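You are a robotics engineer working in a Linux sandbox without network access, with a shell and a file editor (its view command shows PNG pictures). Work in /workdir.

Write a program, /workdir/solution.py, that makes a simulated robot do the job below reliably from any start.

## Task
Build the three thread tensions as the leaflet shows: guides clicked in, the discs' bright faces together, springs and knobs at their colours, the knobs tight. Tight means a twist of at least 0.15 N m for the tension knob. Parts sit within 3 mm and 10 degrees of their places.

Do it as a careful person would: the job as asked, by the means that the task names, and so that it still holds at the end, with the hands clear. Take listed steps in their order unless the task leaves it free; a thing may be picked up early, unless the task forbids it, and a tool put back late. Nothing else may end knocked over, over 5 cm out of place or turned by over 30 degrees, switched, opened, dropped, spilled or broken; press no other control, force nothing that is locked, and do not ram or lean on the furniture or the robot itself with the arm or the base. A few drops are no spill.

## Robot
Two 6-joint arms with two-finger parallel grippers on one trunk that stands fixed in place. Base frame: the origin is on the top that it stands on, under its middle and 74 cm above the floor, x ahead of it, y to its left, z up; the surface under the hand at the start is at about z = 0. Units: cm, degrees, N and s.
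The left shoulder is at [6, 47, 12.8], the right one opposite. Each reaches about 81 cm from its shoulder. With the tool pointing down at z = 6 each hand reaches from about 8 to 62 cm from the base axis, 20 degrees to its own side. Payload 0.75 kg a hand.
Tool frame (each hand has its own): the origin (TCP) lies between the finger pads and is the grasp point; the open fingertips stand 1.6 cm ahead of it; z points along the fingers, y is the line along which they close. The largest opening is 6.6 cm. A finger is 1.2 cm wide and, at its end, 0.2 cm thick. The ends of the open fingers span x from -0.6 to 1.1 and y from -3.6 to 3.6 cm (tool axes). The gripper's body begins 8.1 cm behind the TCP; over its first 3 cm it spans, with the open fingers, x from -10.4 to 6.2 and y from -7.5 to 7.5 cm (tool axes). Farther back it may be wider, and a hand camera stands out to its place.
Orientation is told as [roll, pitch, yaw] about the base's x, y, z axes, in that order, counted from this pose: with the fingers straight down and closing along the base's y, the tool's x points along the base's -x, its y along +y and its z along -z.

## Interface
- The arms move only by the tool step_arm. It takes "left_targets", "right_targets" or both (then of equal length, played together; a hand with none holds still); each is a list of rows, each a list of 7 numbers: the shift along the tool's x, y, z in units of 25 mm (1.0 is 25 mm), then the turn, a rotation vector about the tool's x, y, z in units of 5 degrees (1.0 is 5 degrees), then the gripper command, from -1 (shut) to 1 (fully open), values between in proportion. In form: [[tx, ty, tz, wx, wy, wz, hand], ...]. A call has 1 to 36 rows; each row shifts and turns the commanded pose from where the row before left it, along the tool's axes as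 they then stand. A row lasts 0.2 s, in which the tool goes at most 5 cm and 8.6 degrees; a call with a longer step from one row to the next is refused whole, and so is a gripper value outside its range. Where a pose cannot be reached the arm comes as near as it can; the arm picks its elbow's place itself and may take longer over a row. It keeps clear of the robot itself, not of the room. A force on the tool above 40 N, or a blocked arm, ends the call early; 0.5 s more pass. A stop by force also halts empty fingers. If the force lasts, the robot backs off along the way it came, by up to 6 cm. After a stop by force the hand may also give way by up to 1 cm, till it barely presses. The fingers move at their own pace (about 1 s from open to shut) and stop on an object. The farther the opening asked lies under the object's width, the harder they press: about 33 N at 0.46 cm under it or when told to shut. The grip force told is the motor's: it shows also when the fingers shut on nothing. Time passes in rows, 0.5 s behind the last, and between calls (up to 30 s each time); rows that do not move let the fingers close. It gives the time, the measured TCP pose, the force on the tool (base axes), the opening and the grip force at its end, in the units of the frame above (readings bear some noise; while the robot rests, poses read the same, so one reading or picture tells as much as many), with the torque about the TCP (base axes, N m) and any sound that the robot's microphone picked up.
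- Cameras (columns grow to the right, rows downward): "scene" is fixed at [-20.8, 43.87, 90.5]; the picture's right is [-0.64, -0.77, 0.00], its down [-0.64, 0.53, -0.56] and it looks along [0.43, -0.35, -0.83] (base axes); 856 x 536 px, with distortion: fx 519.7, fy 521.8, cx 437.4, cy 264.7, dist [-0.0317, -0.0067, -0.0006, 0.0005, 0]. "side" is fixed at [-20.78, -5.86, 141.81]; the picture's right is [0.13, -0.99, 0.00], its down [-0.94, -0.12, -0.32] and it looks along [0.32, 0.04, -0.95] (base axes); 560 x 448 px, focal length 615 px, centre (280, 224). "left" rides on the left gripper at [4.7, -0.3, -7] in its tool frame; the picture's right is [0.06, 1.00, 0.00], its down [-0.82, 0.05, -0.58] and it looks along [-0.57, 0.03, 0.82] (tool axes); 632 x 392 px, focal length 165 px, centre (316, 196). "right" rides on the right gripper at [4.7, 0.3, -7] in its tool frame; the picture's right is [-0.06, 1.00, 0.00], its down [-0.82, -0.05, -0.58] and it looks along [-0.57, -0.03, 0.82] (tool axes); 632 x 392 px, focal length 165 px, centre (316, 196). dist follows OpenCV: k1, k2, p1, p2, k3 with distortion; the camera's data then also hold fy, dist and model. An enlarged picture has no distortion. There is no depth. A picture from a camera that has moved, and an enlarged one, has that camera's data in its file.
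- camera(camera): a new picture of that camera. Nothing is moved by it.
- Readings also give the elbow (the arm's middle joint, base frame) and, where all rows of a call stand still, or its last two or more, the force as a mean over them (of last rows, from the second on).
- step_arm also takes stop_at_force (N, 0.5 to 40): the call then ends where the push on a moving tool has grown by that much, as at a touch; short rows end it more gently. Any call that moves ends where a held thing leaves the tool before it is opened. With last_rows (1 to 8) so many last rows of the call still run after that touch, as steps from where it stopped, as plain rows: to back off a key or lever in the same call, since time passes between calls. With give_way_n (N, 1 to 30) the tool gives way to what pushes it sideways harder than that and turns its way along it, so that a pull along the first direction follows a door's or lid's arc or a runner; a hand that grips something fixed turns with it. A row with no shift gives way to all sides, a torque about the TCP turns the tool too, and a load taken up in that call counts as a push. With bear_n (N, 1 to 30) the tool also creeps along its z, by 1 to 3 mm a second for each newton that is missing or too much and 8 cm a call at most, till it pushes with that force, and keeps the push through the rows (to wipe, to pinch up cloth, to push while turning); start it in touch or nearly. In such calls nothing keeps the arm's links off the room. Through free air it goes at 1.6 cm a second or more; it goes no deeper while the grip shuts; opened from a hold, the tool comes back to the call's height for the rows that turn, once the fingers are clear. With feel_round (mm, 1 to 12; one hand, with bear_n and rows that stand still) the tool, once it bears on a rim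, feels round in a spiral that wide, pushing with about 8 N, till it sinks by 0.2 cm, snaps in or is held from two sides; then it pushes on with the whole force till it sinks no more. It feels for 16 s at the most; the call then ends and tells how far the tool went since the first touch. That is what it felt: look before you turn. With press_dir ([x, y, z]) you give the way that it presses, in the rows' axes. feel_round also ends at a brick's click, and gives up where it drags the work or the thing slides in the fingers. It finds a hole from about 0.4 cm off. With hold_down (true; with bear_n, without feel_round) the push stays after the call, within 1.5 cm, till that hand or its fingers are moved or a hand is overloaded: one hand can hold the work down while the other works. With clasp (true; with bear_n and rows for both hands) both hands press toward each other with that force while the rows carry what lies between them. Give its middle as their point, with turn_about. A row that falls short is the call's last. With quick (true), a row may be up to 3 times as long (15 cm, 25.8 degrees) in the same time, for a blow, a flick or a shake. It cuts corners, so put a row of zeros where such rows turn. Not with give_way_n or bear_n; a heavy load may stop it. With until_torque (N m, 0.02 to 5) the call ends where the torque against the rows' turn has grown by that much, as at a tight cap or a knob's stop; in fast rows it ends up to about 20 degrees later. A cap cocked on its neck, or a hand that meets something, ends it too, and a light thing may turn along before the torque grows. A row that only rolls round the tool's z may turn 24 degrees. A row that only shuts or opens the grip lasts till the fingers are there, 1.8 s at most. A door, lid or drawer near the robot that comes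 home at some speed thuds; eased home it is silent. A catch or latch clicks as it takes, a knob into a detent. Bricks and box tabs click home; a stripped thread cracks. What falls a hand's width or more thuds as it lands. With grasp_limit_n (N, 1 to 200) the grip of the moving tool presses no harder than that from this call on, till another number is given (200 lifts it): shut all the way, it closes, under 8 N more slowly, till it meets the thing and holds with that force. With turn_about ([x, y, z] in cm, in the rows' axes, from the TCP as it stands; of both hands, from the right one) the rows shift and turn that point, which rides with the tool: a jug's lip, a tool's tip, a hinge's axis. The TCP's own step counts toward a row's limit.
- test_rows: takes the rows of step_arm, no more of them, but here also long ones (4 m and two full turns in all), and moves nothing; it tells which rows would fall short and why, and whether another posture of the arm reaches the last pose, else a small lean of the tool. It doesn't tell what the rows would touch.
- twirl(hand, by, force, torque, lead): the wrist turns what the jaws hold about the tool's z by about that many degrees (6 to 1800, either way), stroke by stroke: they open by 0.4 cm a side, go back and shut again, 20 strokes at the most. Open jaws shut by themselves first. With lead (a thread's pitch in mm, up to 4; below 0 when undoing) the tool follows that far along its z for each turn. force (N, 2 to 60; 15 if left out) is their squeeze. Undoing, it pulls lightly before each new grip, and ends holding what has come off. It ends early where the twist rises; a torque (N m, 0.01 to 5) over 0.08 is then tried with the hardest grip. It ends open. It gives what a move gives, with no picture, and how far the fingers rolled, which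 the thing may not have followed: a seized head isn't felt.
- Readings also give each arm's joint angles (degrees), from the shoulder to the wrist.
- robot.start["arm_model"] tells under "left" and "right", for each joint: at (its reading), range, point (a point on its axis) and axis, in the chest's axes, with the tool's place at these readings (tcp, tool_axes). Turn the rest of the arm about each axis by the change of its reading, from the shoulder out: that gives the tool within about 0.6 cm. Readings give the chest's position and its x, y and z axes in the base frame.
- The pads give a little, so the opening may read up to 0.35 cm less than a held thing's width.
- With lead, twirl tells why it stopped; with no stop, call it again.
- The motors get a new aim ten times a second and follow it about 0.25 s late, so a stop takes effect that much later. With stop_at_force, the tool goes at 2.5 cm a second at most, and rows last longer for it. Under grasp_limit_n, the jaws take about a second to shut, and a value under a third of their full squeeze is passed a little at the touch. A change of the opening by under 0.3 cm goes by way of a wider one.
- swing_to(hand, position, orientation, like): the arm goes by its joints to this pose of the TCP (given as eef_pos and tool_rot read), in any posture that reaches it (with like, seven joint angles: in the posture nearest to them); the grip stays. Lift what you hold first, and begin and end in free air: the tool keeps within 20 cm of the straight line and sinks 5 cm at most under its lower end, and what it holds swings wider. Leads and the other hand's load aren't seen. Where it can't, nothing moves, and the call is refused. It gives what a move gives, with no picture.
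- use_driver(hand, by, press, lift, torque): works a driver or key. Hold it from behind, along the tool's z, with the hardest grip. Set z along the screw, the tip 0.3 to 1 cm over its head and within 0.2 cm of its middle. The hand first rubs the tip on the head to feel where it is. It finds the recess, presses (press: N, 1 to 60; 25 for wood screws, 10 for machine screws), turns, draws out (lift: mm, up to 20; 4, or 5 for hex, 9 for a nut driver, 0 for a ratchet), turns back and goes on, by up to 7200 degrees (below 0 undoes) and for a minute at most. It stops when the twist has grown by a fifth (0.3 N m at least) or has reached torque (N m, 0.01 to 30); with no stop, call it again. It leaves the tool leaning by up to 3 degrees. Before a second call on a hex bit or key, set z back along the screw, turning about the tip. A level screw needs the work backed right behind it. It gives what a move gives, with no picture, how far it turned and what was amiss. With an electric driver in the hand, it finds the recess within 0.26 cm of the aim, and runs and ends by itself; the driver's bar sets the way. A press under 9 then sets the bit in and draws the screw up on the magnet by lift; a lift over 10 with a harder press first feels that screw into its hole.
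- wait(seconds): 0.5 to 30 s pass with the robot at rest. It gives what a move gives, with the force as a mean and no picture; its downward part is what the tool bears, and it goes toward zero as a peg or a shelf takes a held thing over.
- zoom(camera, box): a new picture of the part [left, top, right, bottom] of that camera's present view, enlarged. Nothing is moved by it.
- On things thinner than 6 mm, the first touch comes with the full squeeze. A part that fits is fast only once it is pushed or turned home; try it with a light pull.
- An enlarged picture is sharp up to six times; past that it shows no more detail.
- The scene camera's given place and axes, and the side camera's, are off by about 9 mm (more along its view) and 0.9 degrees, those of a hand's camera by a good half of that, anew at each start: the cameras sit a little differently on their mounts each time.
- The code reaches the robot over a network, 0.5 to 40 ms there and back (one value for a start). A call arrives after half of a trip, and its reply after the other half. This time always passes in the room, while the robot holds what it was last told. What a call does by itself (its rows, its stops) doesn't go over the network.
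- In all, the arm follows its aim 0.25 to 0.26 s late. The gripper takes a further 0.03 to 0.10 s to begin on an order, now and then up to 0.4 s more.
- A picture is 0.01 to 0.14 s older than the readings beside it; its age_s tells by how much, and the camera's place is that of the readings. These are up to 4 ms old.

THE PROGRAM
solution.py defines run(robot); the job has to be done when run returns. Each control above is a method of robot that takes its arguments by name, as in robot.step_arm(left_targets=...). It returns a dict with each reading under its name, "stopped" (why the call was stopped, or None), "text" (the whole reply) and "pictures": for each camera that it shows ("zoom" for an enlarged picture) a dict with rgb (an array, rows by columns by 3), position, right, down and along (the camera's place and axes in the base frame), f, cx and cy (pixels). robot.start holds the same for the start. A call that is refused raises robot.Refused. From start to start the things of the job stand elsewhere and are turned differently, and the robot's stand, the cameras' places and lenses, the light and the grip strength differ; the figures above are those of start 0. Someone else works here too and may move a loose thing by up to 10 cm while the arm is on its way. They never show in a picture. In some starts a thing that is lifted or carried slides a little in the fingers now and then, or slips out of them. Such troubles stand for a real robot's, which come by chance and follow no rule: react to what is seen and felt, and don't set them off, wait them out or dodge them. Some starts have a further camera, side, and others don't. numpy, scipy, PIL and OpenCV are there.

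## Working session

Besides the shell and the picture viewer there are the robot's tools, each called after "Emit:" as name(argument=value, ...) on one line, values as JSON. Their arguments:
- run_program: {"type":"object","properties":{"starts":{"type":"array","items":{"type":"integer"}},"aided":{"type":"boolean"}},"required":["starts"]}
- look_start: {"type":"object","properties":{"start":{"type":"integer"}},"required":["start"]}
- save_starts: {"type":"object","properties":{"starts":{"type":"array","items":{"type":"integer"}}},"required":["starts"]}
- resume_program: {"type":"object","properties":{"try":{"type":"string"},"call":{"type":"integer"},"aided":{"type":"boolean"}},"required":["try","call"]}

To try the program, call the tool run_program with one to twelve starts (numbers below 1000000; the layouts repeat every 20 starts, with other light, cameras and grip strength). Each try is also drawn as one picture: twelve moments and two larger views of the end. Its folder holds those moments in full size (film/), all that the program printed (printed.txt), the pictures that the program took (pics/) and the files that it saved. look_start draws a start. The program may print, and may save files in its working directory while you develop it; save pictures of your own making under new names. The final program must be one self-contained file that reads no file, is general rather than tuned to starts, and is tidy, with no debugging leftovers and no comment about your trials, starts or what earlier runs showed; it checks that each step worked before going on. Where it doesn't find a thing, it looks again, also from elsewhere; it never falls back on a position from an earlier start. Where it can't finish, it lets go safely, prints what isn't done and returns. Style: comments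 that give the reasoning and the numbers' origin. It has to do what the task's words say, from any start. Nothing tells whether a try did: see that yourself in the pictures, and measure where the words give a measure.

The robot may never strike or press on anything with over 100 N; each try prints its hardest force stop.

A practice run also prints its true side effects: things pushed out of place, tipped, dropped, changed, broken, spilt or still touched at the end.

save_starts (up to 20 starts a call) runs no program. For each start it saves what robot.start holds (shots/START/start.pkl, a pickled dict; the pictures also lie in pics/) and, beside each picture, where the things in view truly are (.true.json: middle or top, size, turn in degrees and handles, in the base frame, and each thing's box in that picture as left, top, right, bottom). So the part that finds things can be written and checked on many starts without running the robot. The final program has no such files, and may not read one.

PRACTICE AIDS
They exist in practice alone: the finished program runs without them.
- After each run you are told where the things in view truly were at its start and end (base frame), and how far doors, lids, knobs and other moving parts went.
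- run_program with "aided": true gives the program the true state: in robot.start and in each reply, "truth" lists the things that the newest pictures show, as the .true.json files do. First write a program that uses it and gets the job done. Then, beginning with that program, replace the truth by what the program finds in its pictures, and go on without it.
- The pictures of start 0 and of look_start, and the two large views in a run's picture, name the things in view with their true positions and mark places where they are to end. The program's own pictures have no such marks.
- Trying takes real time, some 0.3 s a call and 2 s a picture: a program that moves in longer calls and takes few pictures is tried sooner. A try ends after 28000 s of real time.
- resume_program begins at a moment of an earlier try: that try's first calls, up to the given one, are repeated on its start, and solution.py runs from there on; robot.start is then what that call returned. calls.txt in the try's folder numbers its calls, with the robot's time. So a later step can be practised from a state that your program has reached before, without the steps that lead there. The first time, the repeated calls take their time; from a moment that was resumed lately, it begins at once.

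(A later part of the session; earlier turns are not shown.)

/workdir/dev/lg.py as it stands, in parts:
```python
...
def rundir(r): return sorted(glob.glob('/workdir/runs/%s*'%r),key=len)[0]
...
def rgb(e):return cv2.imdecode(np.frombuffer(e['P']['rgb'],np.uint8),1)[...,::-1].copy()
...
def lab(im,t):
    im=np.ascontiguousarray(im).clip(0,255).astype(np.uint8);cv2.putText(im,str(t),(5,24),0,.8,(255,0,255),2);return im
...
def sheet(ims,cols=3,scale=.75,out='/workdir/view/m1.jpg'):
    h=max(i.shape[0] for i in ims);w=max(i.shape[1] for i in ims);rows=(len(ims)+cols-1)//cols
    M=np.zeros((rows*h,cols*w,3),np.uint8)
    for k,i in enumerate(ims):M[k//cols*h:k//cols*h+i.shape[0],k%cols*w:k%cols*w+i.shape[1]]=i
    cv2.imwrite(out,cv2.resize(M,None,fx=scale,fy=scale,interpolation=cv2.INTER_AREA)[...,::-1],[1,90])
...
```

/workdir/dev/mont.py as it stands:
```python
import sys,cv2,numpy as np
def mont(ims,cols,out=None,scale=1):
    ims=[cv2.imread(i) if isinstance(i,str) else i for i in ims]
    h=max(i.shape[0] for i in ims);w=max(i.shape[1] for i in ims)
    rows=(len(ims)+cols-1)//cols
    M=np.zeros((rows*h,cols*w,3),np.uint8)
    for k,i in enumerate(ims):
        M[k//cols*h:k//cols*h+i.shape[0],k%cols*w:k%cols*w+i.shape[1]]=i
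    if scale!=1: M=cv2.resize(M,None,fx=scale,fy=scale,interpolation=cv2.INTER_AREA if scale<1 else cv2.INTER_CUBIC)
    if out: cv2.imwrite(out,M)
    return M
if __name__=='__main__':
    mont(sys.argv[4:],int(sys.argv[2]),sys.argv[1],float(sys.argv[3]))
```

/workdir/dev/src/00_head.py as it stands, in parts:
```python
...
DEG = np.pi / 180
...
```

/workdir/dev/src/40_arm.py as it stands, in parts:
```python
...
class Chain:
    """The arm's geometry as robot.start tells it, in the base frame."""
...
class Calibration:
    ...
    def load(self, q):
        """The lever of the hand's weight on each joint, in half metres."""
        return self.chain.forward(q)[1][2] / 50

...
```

```bash
cd /workdir; cat dev/src/40_arm.py; cat dev/hook.py; cat dev/lg.py
```

```text
# ============================================================================ the arms
JOINTS = [0, 1, 3, 4, 5, 6]                 # the third of the seven readings is no joint
TOOL_DOWN = np.diag([-1.0, 1.0, -1.0])      # the orientation that reads as [0, 0, 0]


class Chain:
    """The arm's geometry as robot.start tells it, in the base frame."""

    def __init__(self, start, side):
        model = start["arm_model"][side]
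        chest = pose(np.array(start["chest axes"]).T, start["chest position"])
        self.zero = np.radians(model["at"])[JOINTS]
        self.limits = np.radians(model["range"])[JOINTS]
        self.points = placed(chest, model["point"])[JOINTS]
        self.axes = unit(np.array(model["axis"])[JOINTS] @ chest[:3, :3].T)
        axes = Rotation.from_matrix(np.array(model["tool_axes"]).T).as_matrix()
        self.tool = chest @ pose(axes, model["tcp"])

    def forward(self, q):
        """The tool's pose and its Jacobian."""
        R, p, axes, points = np.eye(3), np.zeros(3), np.empty((6, 3)), np.empty((6, 3))
        for j in range(6):
            axes[j], points[j] = R @ self.axes[j], R @ self.points[j] + p
            R = R @ turn(self.axes[j] * (q[j] - self.zero[j]))
            p = points[j] - R @ self.points[j]
        T = pose(R, p) @ self.tool
        return T, np.vstack([np.cross(axes, T[:3, 3] - points).T, axes.T])


def solve_joints(forward, goal, q):
    """The joint angles next to q that give this pose, or None."""
    for _ in range(30):
        T, J = forward(q)
        step = np.linalg.solve(J.T @ J + 1e-6 * np.eye(6), J.T @ gap(T, goal))
        q = q + step * min(1, 0.5 / (abs(step).max() + 1e-12))
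        if abs(step).max() < 1e-4:
            return q if abs(gap(T, goal)).max() < 0.05 else None
    return None


class Calibration:
    """A Kalman filter for what lies between the joint readings and the true poses.

    Its state: an offset and a sag for each joint, the base's pose in the board's frame, the
    camera's pose on the tool, and a small rest that holds only near the last picture.
    """
    REST = np.r_[[0.05] * 3, [0.12 * DEG] * 3]      # what offsets and sag leave unexplained

    def __init__(self, chain, mount):
        self.chain, self.mount, self.base = chain, mount, np.eye(4)
        self.offset, self.sag, self.rest = np.zeros((3, 6))
        # The spreads are those that the robot's description gives.
        self.P = np.diag(np.r_[np.array([1, 1, 1, 2.5, 1.5, 3]) * DEG, [0.5 * DEG] * 6,
                               2, 2, 0.2, 0.15 * DEG, 0.15 * DEG, 5 * DEG,
                               [0.4] * 3, [0.5 * DEG] * 3, self.REST] ** 2)

    def forward(self, q):
        """The true pose of the tool and its Jacobian."""
        T, J = self.chain.forward(q + self.offset + self.sag * self.load(q))
        return nudged(self.base @ T, self.rest), both(self.base[:3, :3]) @ J

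    def load(self, q):
        """The lever of the hand's weight on each joint, in half metres."""
        return self.chain.forward(q)[1][2] / 50

    def travel(self, distance):
        keep = np.exp(-distance / 10)
        self.rest = self.rest * keep
        self.P[24:] *= keep
        self.P[:, 24:] *= keep
        self.P[24:, 24:] += (1 - keep ** 2) * np.diag(self.REST ** 2)

    def correct(self, view, H, marks, least):
        before, doubt = view.camera, H @ self.P @ H.T
        information = locate_camera(view, marks, doubt, least)
        if information is None:
            return False
        x = self.P @ H.T @ np.linalg.solve(doubt, gap(before, view.camera))
        gain = np.linalg.solve(np.eye(6) + information @ doubt, information)
        self.P = self.P - self.P @ H.T @ (gain + gain.T) / 2 @ H @ self.P
        self.offset, self.sag = self.offset + x[:6], self.sag + x[6:12]
        self.base, self.mount = nudged(self.base, x[12:18]), nudged(self.mount, x[18:24])
        self.rest = self.rest + x[24:]
        return True

    def see_fingers(self, view):
        """Corrects the camera's mount from a view whose frame is the tool's."""
        return self.correct(view, np.eye(30)[18:24], finger_marks, 36)

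    def see_board(self, view, q):
        """Corrects everything from a view taken at the joint readings q."""
        tool, J = self.forward(q)
        to_eye = lever(view.eye - tool[:3, 3])
        H = np.hstack([to_eye @ J, to_eye @ J * self.load(q), lever(view.eye - self.base[:3, 3]),
                       both(tool[:3, :3]), to_eye])
        if not self.correct(view, H, board_marks, 30):
            return False
        # The filter is linear; the rest takes up what that misses after a large correction.
        view.tool = view.camera @ inverse(self.mount)
        self.rest = self.rest + gap(self.forward(q)[0], view.tool)
        return True


class Friction:
    """Learns how far each joint stays from its command.

    A joint ends at command + bias + droop * load - play * (its direction of travel).
    """
    PLAY = np.array([0.32, 0.75, 0.47, 0.3, 0.15, 0.55]) * DEG      # from slow ramps up and down
    JITTER = np.array([0.08, 0.14, 0.17, 0.15, 0.22, 0.2]) * DEG    # scatter of a single move

    def __init__(self):
        self.x = np.c_[np.zeros((6, 2)), self.PLAY]
        self.P = np.array([np.diag([1.5 * DEG, 2 * DEG, 0.2 * play]) ** 2 for play in self.PLAY])

    def lag(self, load, way):
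        return (self.x * np.c_[np.ones(6), load, -way]).sum(1)

    def unsettle(self, spread):
        self.P[:, 0, 0] += spread ** 2

    def learn(self, load, way, miss, travel):
        self.unsettle(0.03 * DEG + 0.01 * travel)
        h = np.c_[np.ones(6), load, -way]
        Ph = np.einsum("jab,jb->ja", self.P, h)
        gain = Ph / ((Ph * h).sum(1) + self.JITTER ** 2)[:, None]
        self.x += gain * np.clip(miss, -1.5 * DEG, 1.5 * DEG)[:, None]
        self.P -= gain[:, :, None] * Ph[:, None, :]


class Arm:
    """One arm with its hand and camera, moved by true poses in the board's frame."""

    def __init__(self, robot, side):
        self.robot, self.side = robot, side
        self.chain, self.friction = Chain(robot.start, side), Friction()
        self.picture, self.balance = robot.start["pictures"][side], np.ones(3)
        self.q = self.chain.zero
        self.calibration = Calibration(self.chain, None)
        self.take(robot.start)
        self.command, self.grip = self.read, FULL_OPENING
        self.told_mount = inverse(self.read) @ camera_pose(self.picture)
        self.calibration.mount = self.told_mount

    def take(self, reply):
        """Takes over the readings of a reply."""
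        self.reply, self.opening = reply, reply[self.side + "_opening"]
        R = Rotation.from_euler("xyz", reply[self.side + "_tool_rot"], degrees=True).as_matrix()
        self.note(pose(R @ TOOL_DOWN, reply[self.side + "_eef_pos"]),
                  np.radians(reply[self.side + "_joint angles"])[JOINTS])

    def note(self, read, near):
        # The pose is told more finely than the joint angles, so these are reckoned from it.
        q = solve_joints(self.chain.forward, read, near)
        q = near if q is None else q
        self.calibration.travel(0.3 + 25 * abs(q - self.q).max())
        self.read, self.q = read, q

    @property
    def tool(self):
        return self.calibration.forward(self.q)[0]

    @property
    def shoulder(self):
        return placed(self.calibration.base, self.chain.points[1])

    # ------------------------------------------------------------------ looking
    def snap(self, at=None, zoom=1):
        """A picture, enlarged round the point `at` if asked, with the poses as believed."""
        if zoom == 1:
            picture = self.robot.camera(camera=self.side)["pictures"][self.side]
        else:
            whole = self.view_of(self.picture)
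            size = np.round(whole.size / zoom)
            corner = np.round(np.clip(whole.pixels(at) - size / 2, 0, whole.size - size))
            box = [int(v) for v in np.r_[corner, corner + size]]
            picture = self.robot.zoom(camera=self.side, box=box)["pictures"]["zoom"]
        self.note(camera_pose(picture) @ inverse(self.told_mount), self.q)
        return self.view_of(picture)

    def view_of(self, picture):
        tool = self.tool
        return View(picture, self.balance, tool @ self.calibration.mount, tool, self.opening)

    def look(self, at=None, zoom=1):
        """As snap; whatever the picture shows of the board corrects the poses."""
        view = self.snap(at, zoom)
        view.located = self.calibration.see_board(view, self.q)
        return view

    def look_at_fingers(self):
        view = self.snap(placed(self.tool, (0.3, 0, 1)), 3.5)
        view.camera, view.tool = self.calibration.mount, np.eye(4)
        return self.calibration.see_fingers(view)

    # ------------------------------------------------------------------ moving
    def joints_for(self, goal):
        """Joint readings for a true pose, elbow up and clear of the limits, or None."""
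        base = inverse(self.calibration.base) @ goal
        wrist = placed(base, placed(inverse(self.chain.tool), self.chain.points[4]))
        old, new = (np.arctan2(*(w - self.chain.points[1])[1::-1])
                    for w in (self.chain.points[4], wrist))
        waist = self.chain.zero[0] + (new - old) * self.chain.axes[0, 2]
        q = solve_joints(self.calibration.forward, goal, np.r_[waist, 0.2, 1.4, 0, 1.5, 0])
        if q is None:
            return None
        q[5] = (q[5] + np.pi) % (2 * np.pi) - np.pi
        room = np.minimum(q - self.chain.limits[:, 0], self.chain.limits[:, 1] - q)
        return q if room.min() > 5 * DEG and q[2] > 25 * DEG else None

    def send(self, commands, **options):
        """Plays commanded poses (base frame) as rows; tells whether all of them ran."""
        rows = []
        for command in commands:
            step = gap(self.command, command)
            parts = int(max(np.linalg.norm(step[:3]) / 4.9, np.linalg.norm(step[3:]) / 0.148)) + 1
            for _ in range(parts):      # a row may go 5 cm and 8.6 degrees
                row = both(self.command[:3, :3].T) @ step / parts / np.repeat([2.5, 5 * DEG], 3)
                rows.append([round(float(v), 7) for v in row] + [2 * self.grip / FULL_OPENING - 1])
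                self.command = nudged(self.command, step / parts)
        for first in range(0, len(rows), 36):
            targets = {self.side + "_targets": rows[first:first + 36]}
            self.take(self.robot.step_arm(**targets, **options))
            if self.reply["stopped"]:
                return False
        return True

    def anchor(self):
        """Gives the command as a whole pose, so that it is known again after a stop."""
        lag = self.friction.lag(self.calibration.load(self.q), np.zeros(6))
        self.command = self.chain.forward(self.q - lag)[0]
        angles = Rotation.from_matrix(self.command[:3, :3] @ TOOL_DOWN).as_euler("xyz", True)
        self.take(self.robot.swing_to(hand=self.side, position=self.command[:3, 3].tolist(),
                                      orientation=angles.tolist(),
                                      like=self.reply[self.side + "_joint angles"]))

    def follow(self, path, learn=True):
        """Leads the joints through a list of readings, commanding beyond their friction."""
        start, last, commands = self.q, self.q, []
        for q in path:
            load, way = self.calibration.load(q), np.clip((q - last) / (0.1 * DEG), -1, 1)
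            commands.append(self.chain.forward(q - self.friction.lag(load, way))[0])
            last = q
        # A joint left at the edge of its play creeps on, so the last row takes the pull off.
        commands += [commands[-1], self.chain.forward(last - self.friction.lag(load, 0.3 * way))[0]]
        done = self.send(commands)
        if done and learn:
            self.friction.learn(load, way, self.q - last, abs(last - start)[:5].max())
        return done

    def path_to(self, goals, pace):
        """Joint readings along straight lines through the goals, slowing toward the end."""
        path, q, here = [], self.q, self.tool
        for goal in goals:
            step = gap(here, goal)
            rows = int(max(np.linalg.norm(step[:3]) / pace, np.linalg.norm(step[3:]) / 0.13)) + 1
            shares = np.arange(1, rows + 1) / rows
            if goal is goals[-1] and np.linalg.norm(step[:3]) > 0.6 * rows:
                shares = np.r_[shares[:-1], 1 - 0.25 / rows, 1]
            for share in shares:
                q = solve_joints(self.calibration.forward, nudged(here, share * step), q)
                if q is None:
                    raise Setback("the way leads out of the arm's reach")
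                path.append(q)
            here = goal
        return path

    def go(self, *goals, pace=3.0, learn=True):
        return self.follow(self.path_to(goals, pace), learn)

    def set_grip(self, opening, **options):
        self.grip = float(np.clip(opening, 0, FULL_OPENING))
        self.send([self.command], **options)




# ---- development logging (not part of the final program)
import pickle as _pk, time as _tm, traceback as _tb
np.set_printoptions(precision=2,suppress=True,linewidth=200)
_LOG=[]
U=np.array([1,1,1,DEG,DEG,DEG])
def _wrap(cls,name,after):
    old=getattr(cls,name)
    def new(self,*a,**k):
        pre=self.q.copy();r=old(self,*a,**k);after(self,r,pre,a,k);return r
    setattr(cls,name,new)
class _R:
    def __init__(s,r):s._r=r;s.start=r.start;s.Refused=r.Refused;s.n=0;s.t=0
    def __getattr__(s,name):
        f=getattr(s._r,name)
        def g(**k):
            s.n+=1;r=f(**k);s.t=r.get('t',s.t)
            e=dict(kind='call',n=s.n,name=name,k=k,r={a:b for a,b in r.items() if a!='pictures'})
            for P in r.get('pictures',{}).values():
                e['P']={**P,'rgb':cv2.imencode('.jpg',np.ascontiguousarray(P['rgb'][...,::-1]),[1,97,cv2.IMWRITE_JPEG_SAMPLING_FACTOR,cv2.IMWRITE_JPEG_SAMPLING_FACTOR_444])[1].tobytes()}
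            _LOG.append(e);s.last=e;return r
        return g
def _seen(self,v,pre,a,k):
    self.robot.last.update(camera=v.camera,tool=v.tool,opening=v.opening,side=self.side,q=self.q,located=getattr(v,'located',None),base=self.calibration.base);v.entry=self.robot.last
_wrap(Arm,'snap',_seen);_wrap(Arm,'look',_seen)
_wrap(Arm,'follow',lambda s,r,pre,a,k:s.robot.last.update(side=s.side,q0=pre,goal=a[0][-1],q=s.q,tool=s.tool,want=s.calibration.forward(a[0][-1])[0],learn=(a[1] if len(a)>1 else k.get('learn',True)),fx=s.friction.x.copy()))
_run=run
_print=print
def run(robot):
    global ROBOT,print
    ROBOT=_R(robot);t0=_tm.time()
    _f=open('log.txt','w')
    print=lambda *a:_print('[%d %.0fs]'%(ROBOT.n,ROBOT.t),*a,file=_f,flush=True)
    try:_run(ROBOT)
    except Exception:print(_tb.format_exc());_print(_tb.format_exc()[-700:])
    finally:
        for i in range(0,len(_LOG),500):_pk.dump(_LOG[i:i+500],open('log%02d.pkl'%(i//500),'wb'))
        _pk.dump(robot.start,open('start.pkl','wb'));print('real time %.0f cpu %.0f'%(_tm.time()-t0,_tm.process_time()))
import glob,pickle,sys,os
sys.path.insert(0,'/workdir/dev')
exec(''.join(open(f).read() for f in sorted(glob.glob('/workdir/dev/src/*.py'))))
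from mont import mont
np.set_printoptions(precision=2,suppress=True,linewidth=200)
U=np.array([1,1,1,DEG,DEG,DEG])
def rundir(r): return sorted(glob.glob('/workdir/runs/%s*'%r),key=len)[0]
def load(r):
    L={}
    for f in sorted(glob.glob(rundir(r)+'/log*.pkl')):
        for e in pickle.load(open(f,'rb')):L[e['n']]=e
    for side in('left','right'):
        E=[e for e in L.values() if e['name']=='camera' and e.get('side')==side]
        b=white_balance({'rgb':rgb(E[0])}) if E else np.ones(3)
        for e in L.values():
            if e.get('side')==side:e['balance']=b
    return L
def rgb(e):return cv2.imdecode(np.frombuffer(e['P']['rgb'],np.uint8),1)[...,::-1].copy()
def view(e):
    v=View({**e['P'],'rgb':rgb(e)},e['balance'],e['camera'],e['tool'],e['opening']);v.located=e.get('located');v.n=e['n'];return v
def lab(im,t):
    im=np.ascontiguousarray(im).clip(0,255).astype(np.uint8);cv2.putText(im,str(t),(5,24),0,.8,(255,0,255),2);return im
def dots(im,px,c=(255,0,255),r=1):
    for p in np.reshape(px,(-1,2)):
        if np.isfinite(p).all() and abs(p).max()<5000:cv2.circle(im,(int(round(p[0]*16)),int(round(p[1]*16))),int(r*16),c,-1,cv2.LINE_AA,4)
    return im
def sheet(ims,cols=3,scale=.75,out='/workdir/view/m1.jpg'):
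    h=max(i.shape[0] for i in ims);w=max(i.shape[1] for i in ims);rows=(len(ims)+cols-1)//cols
    M=np.zeros((rows*h,cols*w,3),np.uint8)
    for k,i in enumerate(ims):M[k//cols*h:k//cols*h+i.shape[0],k%cols*w:k%cols*w+i.shape[1]]=i
    cv2.imwrite(out,cv2.resize(M,None,fx=scale,fy=scale,interpolation=cv2.INTER_AREA)[...,::-1],[1,90])
def draw(v,kind,T,im=None,c=(255,0,255)):
    im=np.ascontiguousarray(v.rgb.clip(0,255).astype(np.uint8)) if im is None else im
    return dots(im,v.pixels(placed(T,outline(v,kind,T)[0])),c,.7)
def crop(im,p,h,s=1):
    return cv2.resize(cv2.getRectSubPix(im,(2*h,2*h),tuple(float(round(x))+.5 for x in p)),None,fx=s,fy=s,interpolation=cv2.INTER_CUBIC)
def pics(L,args):
    N=[n for n in L if 'P' in L[n]];out=[]
    for a in args:
        a=str(a)
        if '-' in a:lo,hi=map(int,a.split('-'));out+=[n for n in N if lo<=n<=hi]
        else:out.append(min(N,key=lambda n:abs(n-int(a))))
    return out
if __name__=='__main__':
    L=load(sys.argv[1]);sheet([lab(rgb(L[n]),n) for n in pics(L,sys.argv[4:])],int(sys.argv[2]),float(sys.argv[3]))
```

```bash
cd /workdir; cat dev/pc.py dev/pg.py dev/p5.py dev/p6.py
```

```text
def down(p,yaw=0): return pose(turn(yaw*DEG*EZ)@TOOL_DOWN,p)
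def find_board(A):
    s=1 if A.side=='left' else -1
    show(A,'start');A.anchor();show(A,'anchored');A.go(down((24,s*40,28)))
    A.look_at_fingers();A.set_grip(2);A.look_at_fingers();A.set_grip(6.6)
    A.go(down((21,s*8,33)))
    v=A.snap();B=spot_board(v);A.calibration.base=inverse(B)
    for k in range(2):A.look(np.array([0,0,4.]),1+k)
    for p,yaw in (((0,7,14),0),((0,7,14),90),((3,20,14),90),((3,20,14),0)):
        A.go(down(np.array(p)*(1,s,1),-s*yaw));assert A.look().located
def park(A):A.go(shifted(A.tool,(0,0,20-A.tool[2,3])),down((5,40 if A.side=='left' else -45,22)))
def settle(A,g,tol=.06,n=8):
    for k in range(n):
        A.go(g);e=gap(g,A.tool)
        if np.hypot(*e[:2])<tol and abs(e[2])<2*tol:break
    print('settled',k+1,e/U)
def show(A,tag,g=None):
    r=A.reply;s=A.side
    print(tag,A.tool[:3,3],'' if g is None else gap(g,A.tool)/U,'F',r[s+'_ft_force'],'M',r[s+'_moment'],'open',A.opening,r[s+'_grip_force'],r['stopped'])
def zoom(A,z=3):return A.look(placed(A.tool,(.3,0,1.6)),z)
def pick(A,P,yaw,hold,width,force):
    """P: part pose, hold: part origin in tool frame"""
    g=down((0,0,0),yaw);g=shifted(g,P[:3,3]-placed(g,hold))
    A.grip=width+1.4
    A.go(shifted(g,(0,0,14-g[2,3])));A.go(shifted(g,(0,0,3)));A.look();zoom(A)
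    A.go(shifted(g,(0,0,1)));settle(A,g,.08);A.look();zoom(A)
    A.set_grip(0,grasp_limit_n=force);show(A,'gripped',g);zoom(A)
    H=inverse(A.tool)@P;print('hold',H[:3,3]);H[1,3]=0
    T=A.tool;A.go(shifted(T,(0,0,2.5)),pace=.5,learn=False);show(A,'lifted');A.go(shifted(T,(0,0,14-T[2,3])));zoom(A)
    return H
def thread(A,H,y,yaw,z):
    g=down((0,0,0),yaw);g=shifted(g,np.array([0,y,POST_TOP])-placed(g,H[:3,3]))
    A.go(shifted(g,(0,0,14-g[2,3])),shifted(g,(0,0,1.5)));A.look();zoom(A)
    settle(A,shifted(g,(0,0,.35)));zoom(A)
    for d in (-.1,-.5,-1.):
        h=shifted(g,(0,0,d));A.go(h,pace=.3,learn=False);show(A,'down',h)
        if POST_TOP+d<z+.6:break
    zoom(A)
    h=shifted(g,(0,0,z+.25-POST_TOP));A.go(h,pace=.4,learn=False);show(A,'down',h);zoom(A)
    A.set_grip(A.opening+1);show(A,'open',h);zoom(A)
    A.go(shifted(h,(0,0,14-h[2,3])),pace=1.5);A.look(np.array([0,y,6.]),4)
def pillars(A):return np.vstack([robot_pillars(A.calibration.base),[[0,y,1.5,10] for y in(-7,0,7)]])
def travel(A,goal):
    q1=A.joints_for(goal);hand=hand_points(6.6)
    def leg(a,b):
        n=int(abs(b-a)@[70,70,45,17,25,17]/2.6**2/.6)+2
        return [a+(b-a)*(.5-.5*np.cos(np.pi*t)) for t in np.arange(1,n+1)/n]
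    via=A.joints_for(down(placed(A.calibration.base,(26,20 if A.side=='left' else -20,20)),0))
    for path in (leg(A.q,q1),leg(A.q,np.r_[via[:5],A.q[5]])+leg(np.r_[via[:5],A.q[5]],np.r_[via[:5],q1[5]])+leg(np.r_[via[:5],q1[5]],q1)):
        c=clearance([A.calibration.forward(q)[0] for q in path],hand,pillars(A))
        if c.min()>min(1,c[0]-.1,c[-1]-.1):return A.follow(path)
    print('no path')
def gaze(A,pt,yaw,dist,slant,lean=0):
    for dy in (0,20,-20,40,-40,60,-60,90,-90):
        R=turn((yaw+dy)*DEG*EZ)@turn(-lean*DEG*EY)@TOOL_DOWN
        loc=A.calibration.mount[:3,3]+dist*np.array([-np.sin(slant*DEG),0,np.cos(slant*DEG)])
        g=pose(R,pt-R@loc)
        if clearance(g,hand_points(6.6),pillars(A))>1.2 and A.joints_for(g) is not None:
            return travel(A,g)
    print('no gaze',pt)
def roll(A,deg,step=24,**k):
    n=int(np.ceil(abs(deg)/step));A.take(A.robot.step_arm(**{A.side+'_targets':[[0,0,0,0,0,deg/n/5,2*A.grip/6.6-1]]*n},**k))
    A.command=A.command@pose(turn(deg*DEG*EZ))
    if A.reply['stopped']:A.command=A.read
    print('roll',deg,'q5 %.1f'%(A.q[5]/DEG),A.tool[:3,3],A.reply[A.side+'_ft_force'],A.reply[A.side+'_moment'],A.opening,A.reply[A.side+'_grip_force'],A.reply['stopped'],A.reply.get('heard'))
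def run(robot):
    L,R=Arm(robot,'left'),Arm(robot,'right')
    R.go(down((24,-45,25)))
    A=L;find_board(A)
    for x,z,w,hz in ((-3.7,4.3,2.6,1.35),(2.8,4.6,2.6,1.35),(9.3,4.9,2.0,1.4)):
        H=pick(A,pose(p=(x,16,2.1)),-45,(.3,0,hz),w,200);thread(A,H,0,-45,z)
    park(A);print(A.friction.x/DEG)
    A=R;find_board(A)
    H=pick(A,pose(p=(9.3,-27.6,2.1)),45,(.3,0,1.9),1.4,15);thread(A,H,0,45,5.7)
    th=[t for t in robot.start['truth'] ];o=np.array(max([t['centre'] for t in th if t['name']=='tension spring'],key=lambda c:c[1]))[:2]+(-9.3,16)
    c=max([t['centre'] for t in th if t['name']=='tension knob'],key=lambda c:c[1])
    H=pick(A,pose(p=(c[0]-o[0],c[1]-o[1],c[2]-1.1)),45,(0.1,0,2.2),3.0,200)
    g=down((0,0,0),-150);g=shifted(g,np.array([0,0,POST_TOP])-placed(g,H[:3,3]))
    A.go(down((0,-8,14),130))
    A.go(shifted(g,(0,0,14-g[2,3])),shifted(g,(0,0,1.5)));A.look();zoom(A)
    settle(A,shifted(g,(0,0,.35)));zoom(A)
    for d in (-.1,-.5,-1.):
        h=shifted(g,(0,0,d));A.go(h,pace=.3,learn=False);show(A,'down',g)
    zoom(A)
    for k in range(12):
        roll(A,270,12 if k==0 else 24,until_torque=.12,grasp_limit_n=10);zoom(A)
        if A.reply['stopped']:break
        T=A.tool;A.grip=4.6;A.go(pose(T[:3,:3],(0,0,T[2,3])),learn=False);zoom(A);roll(A,-270)
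        T=A.tool;settle(A,pose(g[:3,:3],(0,0,T[2,3])),.1,3);A.set_grip(0)
    for rep in range(2):
        T=A.tool;A.set_grip(4.6);A.anchor();show(A,'anchor');A.go(pose(T[:3,:3],(0,0,T[2,3])));roll(A,-A.q[5]/DEG);zoom(A)
        A.set_grip(0,grasp_limit_n=200)
        for k in range(25 if rep else 12):
            roll(A,3)
            if k%4==3:zoom(A)
            if not rep and abs(A.reply['right_moment'][2])>.3:break
    A.set_grip(4.6);zoom(A);A.go(shifted(A.tool,(0,0,6)));A.look(np.array([0,0,7.]),4)
    A.go(pose(turn(90*DEG*EZ)@turn(-40*DEG*EY)@TOOL_DOWN,(0,-10,12)));A.look(np.array([0,0,7.]),4)
def run(robot):
    L,R=Arm(robot,'left'),Arm(robot,'right')
    L.go(down((24,45,25)))
    A=R;A.anchor();A.go(down((24,-40,28)))
    f=[A.look_at_fingers()];A.set_grip(2);f+=[A.look_at_fingers()];A.grip=6.6
    A.go(down((21,-6,33)))
    v=A.snap();B=spot_board(v);A.calibration.base=inverse(B)
    for k in range(2):f+=[A.look(np.array([0,0,4.]),1+k).located]
    assert f[-1]
    for p,yaw in (((3,-7,15),0),((3,-20,15),80)):
        travel(A,down(p,yaw));f+=[A.look().located]
    print(f)
    for p,yaw in (((-9,-23,1),0),((4,-23,1),0),((-3,-15,1),90),((-3,-30,1),90)):
        p=np.array(p,float);gaze(A,p,yaw,26,8,12);v=A.look(p,2.5);v.entry['tag']='gaze'
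    th=[t for t in robot.start['truth'] ];o=np.array(max([t['centre'] for t in th if t['name']=='tension spring'],key=lambda c:c[1]))[:2]+(-9.3,16)
    for t in th:
        if t['name'] in('thread guide','tension knob'):
            p=np.array(t['centre'])-np.r_[o,0]
            if t['name']=='tension knob' and abs(p[0]-2.3)<.1:continue
            for yaw in (20,110):
                gaze(A,p,yaw,18,20,12);v=A.look(p,4);v.entry['tag']='close';v.entry['thing']=t;v.entry['p']=p
```

View /workdir/start0/pics/000_scene.png

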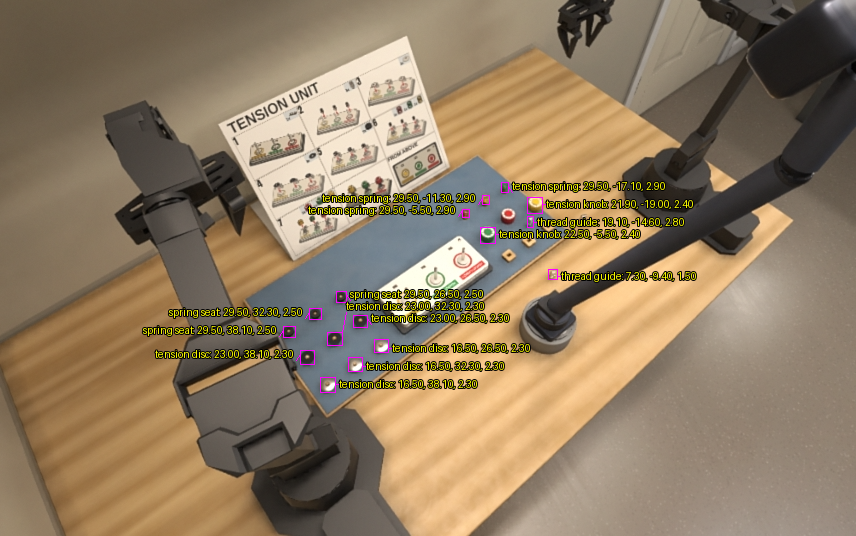

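```bash
cd /workdir; ls runs runs/009_start7 shots/1 shots/1/pics; python3 - <<'E'
import json,glob,numpy as np
np.set_printoptions(precision=1,suppress=True)
for s in range(20):
    th={}
    for f in glob.glob(f'shots/{s}/pics/*.true.json')+glob.glob(f'shots/{s}/*.true.json'):
        d=json.load(open(f))
        d=d if isinstance(d,list) else d.get('things',d)
        for t in d: th[(t['name'],tuple(t.get('centre',t.get('top',[0,0,0]))))]=t
    sp=max([k[1] for k in th if k[0]=='tension spring'],key=lambda c:c[1]);o=np.array([sp[0]-9.3,sp[1]+16,0])
    print(s,o[:2],' '.join('%s%s'%(k[0].split()[1][0],np.array(k[1])-o) for k in th if k[0] in('thread guide','tension knob')))
print([ (t['name'],t.get('size'),t.get('turn')) for t in th.values()])
E
```

```text
runs:
002_start1
003_start0
004_start0
005_start18
005_start3
006_start0
007_start2
007_start7
008_start7
009_start14
009_start7
010_start21
010_start23
010_start25
010_start29
010_start31
010_start32
010_start33
010_start38

runs/009_start7:
calls.txt
film
film.png
log.txt
log00.pkl
pics
printed.txt
solution.py
start.pkl

shots/1:
pics
start.pkl

shots/1/pics:
000_left.json
000_left.png
000_left.true.json
000_right.json
000_right.png
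000_right.true.json
000_scene.json
000_scene.png
000_scene.true.json
000_side.json
000_side.png
000_side.true.json
0 [20.2 10.5] k[  1.7 -29.5   2.4] g[-12.9 -19.9   1.5] k[  2.3 -16.    2.4] g[ -1.1 -25.1   2.8]
1 [25.2 -4.5] k[  2.1 -32.2   1.8] g[-10.1 -13.8   1.5] k[  2.3 -16.    2.4] g[ -1.9 -19.4   2.8]
2 [30.2 -4.5] k[  0.4 -34.6   1.1] g[ -4.2 -16.    2.9] k[  2.3 -16.    2.4] g[ -7.7 -23.9   2.8]
3 [25.2  0.5] k[ -0.4 -33.2   1.5] g[-11.8 -10.1   1.5] k[  2.3 -16.    2.4] g[ -7.9 -24.6   2.8]
4 [30.2 -9.5] k[ -1.6 -33.4   1.1] g[ -8.  -10.1   2.8] k[ -0.6 -15.8   2.4] g[-13.6 -19.7   1.5]
5 [20.2 -9.5] k[  3.7 -34.5   1.1] g[-12.9 -16.6   1.5] k[  2.3 -16.    2.4] g[ -8.  -20.6   2.8]
6 [20.2  0.5] k[  7.4 -36.    1.1] g[ -4.2 -16.    2.9] k[  2.3 -16.    2.4] g[ -1.4 -17.8   2.8]
7 [20.2  5.5] k[  3.7 -35.1   1.1] g[ -9.5 -17.9   1.5] k[ -0.3 -15.3   2.4] g[-10.3 -24.9   1.5]
8 [25.2  0.5] k[  7.  -32.6   1.1] g[ -9.5 -17.1   1.5] k[  2.3 -16.    2.4] g[ -9.6 -22.1   1.5]
9 [15.2  0.5] k[ -0.2 -32.4   1.7] g[-12.5 -12.8   1.5] k[  1.6 -17.1   2.4] g[ -6.9 -24.    2.8]
10 [25.2 10.5] k[  2.2 -29.9   2.4] g[ -7.9 -11.    2.8] k[ -0.7 -16.3   2.4] g[-10.  -22.3   1.5]
11 [15.2  5.5] k[  4.1 -30.6   2.4] g[-11.5 -17.7   1.5] k[  2.3 -16.    2.4] g[-11.5 -19.2   0.4]
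12 [15.2 -4.5] k[  3.2 -33.8   1.1] g[ -9.2 -12.9   1.5] k[  2.3 -16.    2.4] g[ -2.5 -18.2   2.8]
13 [15.2  5.5] k[  2.3 -27.6   2.4] g[-14.1 -15.8   1.5] k[  2.  -15.2   2.4] g[ -8.9 -19.6   1.5]
14 [20.2  0.5] k[  0.7 -36.7   1.1] g[ -7.4 -19.6   2.8] k[  2.3 -16.    2.4] g[-13.9 -25.1   1.5]
15 [15.2  0.5] k[  7.6 -32.3   1.8] g[ -7.4 -15.5   2.8] k[  2.3 -16.    2.4] g[ -5.2 -19.2   2.8]
16 [30.2  5.5] k[  2.3 -37.4   1.1] g[ -7.6 -17.4   2.8] k[  2.3 -16.    2.4] g[-10.5 -25.4   1.5]
17 [25.2  5.5] k[  2.3 -27.6   2.4] g[-13.  -15.5   1.5] k[  0.4 -14.4   2.4] g[-11.9 -21.7   1.5]
18 [25.2 -4.5] k[  0.3 -36.    1.1] g[-11.1 -15.9   0.4] k[  4.7 -16.6   2.4] g[ -9.7 -23.5   1.5]
19 [15.2  5.5] k[ -2.1 -33.8   1.1] g[-12.5 -18.    1.5] k[  4.3 -16.2   2.4] g[ -6.5 -23.2   2.8]
[('tension disc', [2.6, 2.6, 0.3], None), ('tension disc', [2.6, 2.6, 0.3], None), ('spring seat', [2.0, 2.0, 0.8], None), ('tension spring', [1.4, 1.4, 1.5], None), ('tension disc', [2.6, 2.6, 0.3], None), ('tension disc', [2.6, 2.6, 0.3], None), ('spring seat', [2.0, 2.0, 0.8], None), ('tension spring', [1.4, 1.4, 1.5], None), ('tension disc', [2.6, 2.6, 0.3], None), ('tension disc', [2.6, 2.6, 0.3], None), ('spring seat', [2.0, 2.0, 0.8], None), ('tension spring', [1.4, 1.4, 1.5], None), ('tension knob', [3.0, 3.0, 2.2], None), ('thread guide', [1.4, 0.8, 2.9], None), ('tension knob', [3.0, 3.0, 2.2], None), ('thread guide', [1.4, 0.8, 2.9], None)]
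```

```bash
cd /workdir; python3 - <<'E'
import sys;sys.path.insert(0,'dev')
from lg import *
L=load('009_start7')
N=[n for n in L if 'P' in L[n] and L[n]['name']=='zoom'];print(N)
s=pickle.load(open(rundir('009_start7')+'/start.pkl','rb'))
c=Chain(s,'right');print(c.zero/DEG,c.limits.T/DEG,c.points,c.axes,c.tool,sep='\n')
N4=[n for n in N if L[n]['P']['f']>620]
print(N4)
sheet([lab(rgb(L[n]),n) for n in N4[:7]+[N[13],N[14]]],3,.75)
E
```

```text
[4, 6, 11, 23, 27, 29, 32, 35, 40, 44, 46, 48, 50, 54, 58, 60, 63, 66, 70, 74, 76, 78, 80, 84, 89, 91, 94, 97, 99, 103, 105, 107, 109, 113, 115, 120, 132, 136, 138, 141, 144, 153, 157, 159, 161, 163, 167, 171, 173, 176, 180, 183, 187, 189, 191, 198, 200, 205, 207, 213, 215, 221, 223, 230, 232, 238, 240, 247, 249, 254, 256, 261, 263, 268, 270, 277, 279, 287, 293, 299, 305, 310, 315, 320, 325, 330, 333, 335, 337]
[ 63.29  35.15  37.57   0.06 108.67  62.72]
[[-175. -104.    2. -175. -105. -175.]
 [ 175.   70.  178.  175.  126.  175.]]
[[  6.04 -47.     7.99]
 [  6.04 -47.    12.79]
 [ 15.98 -27.21  33.89]
 [ 24.56 -10.15  39.83]
 [ 28.85  -1.62  42.8 ]
 [ 28.73  -1.85  32.33]]
[[ 0.    0.    1.  ]
 [-0.89  0.45  0.  ]
 [-0.89  0.45  0.  ]
 [ 0.43  0.85  0.3 ]
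 [-0.89  0.45  0.  ]
 [-0.01 -0.02 -1.  ]]
[[-1.   -0.01 -0.01 28.62]
 [-0.01  1.   -0.02 -2.05]
 [ 0.01 -0.02 -1.   22.84]
 [ 0.    0.    0.    1.  ]]
[50, 80, 109, 163, 335, 337]
```

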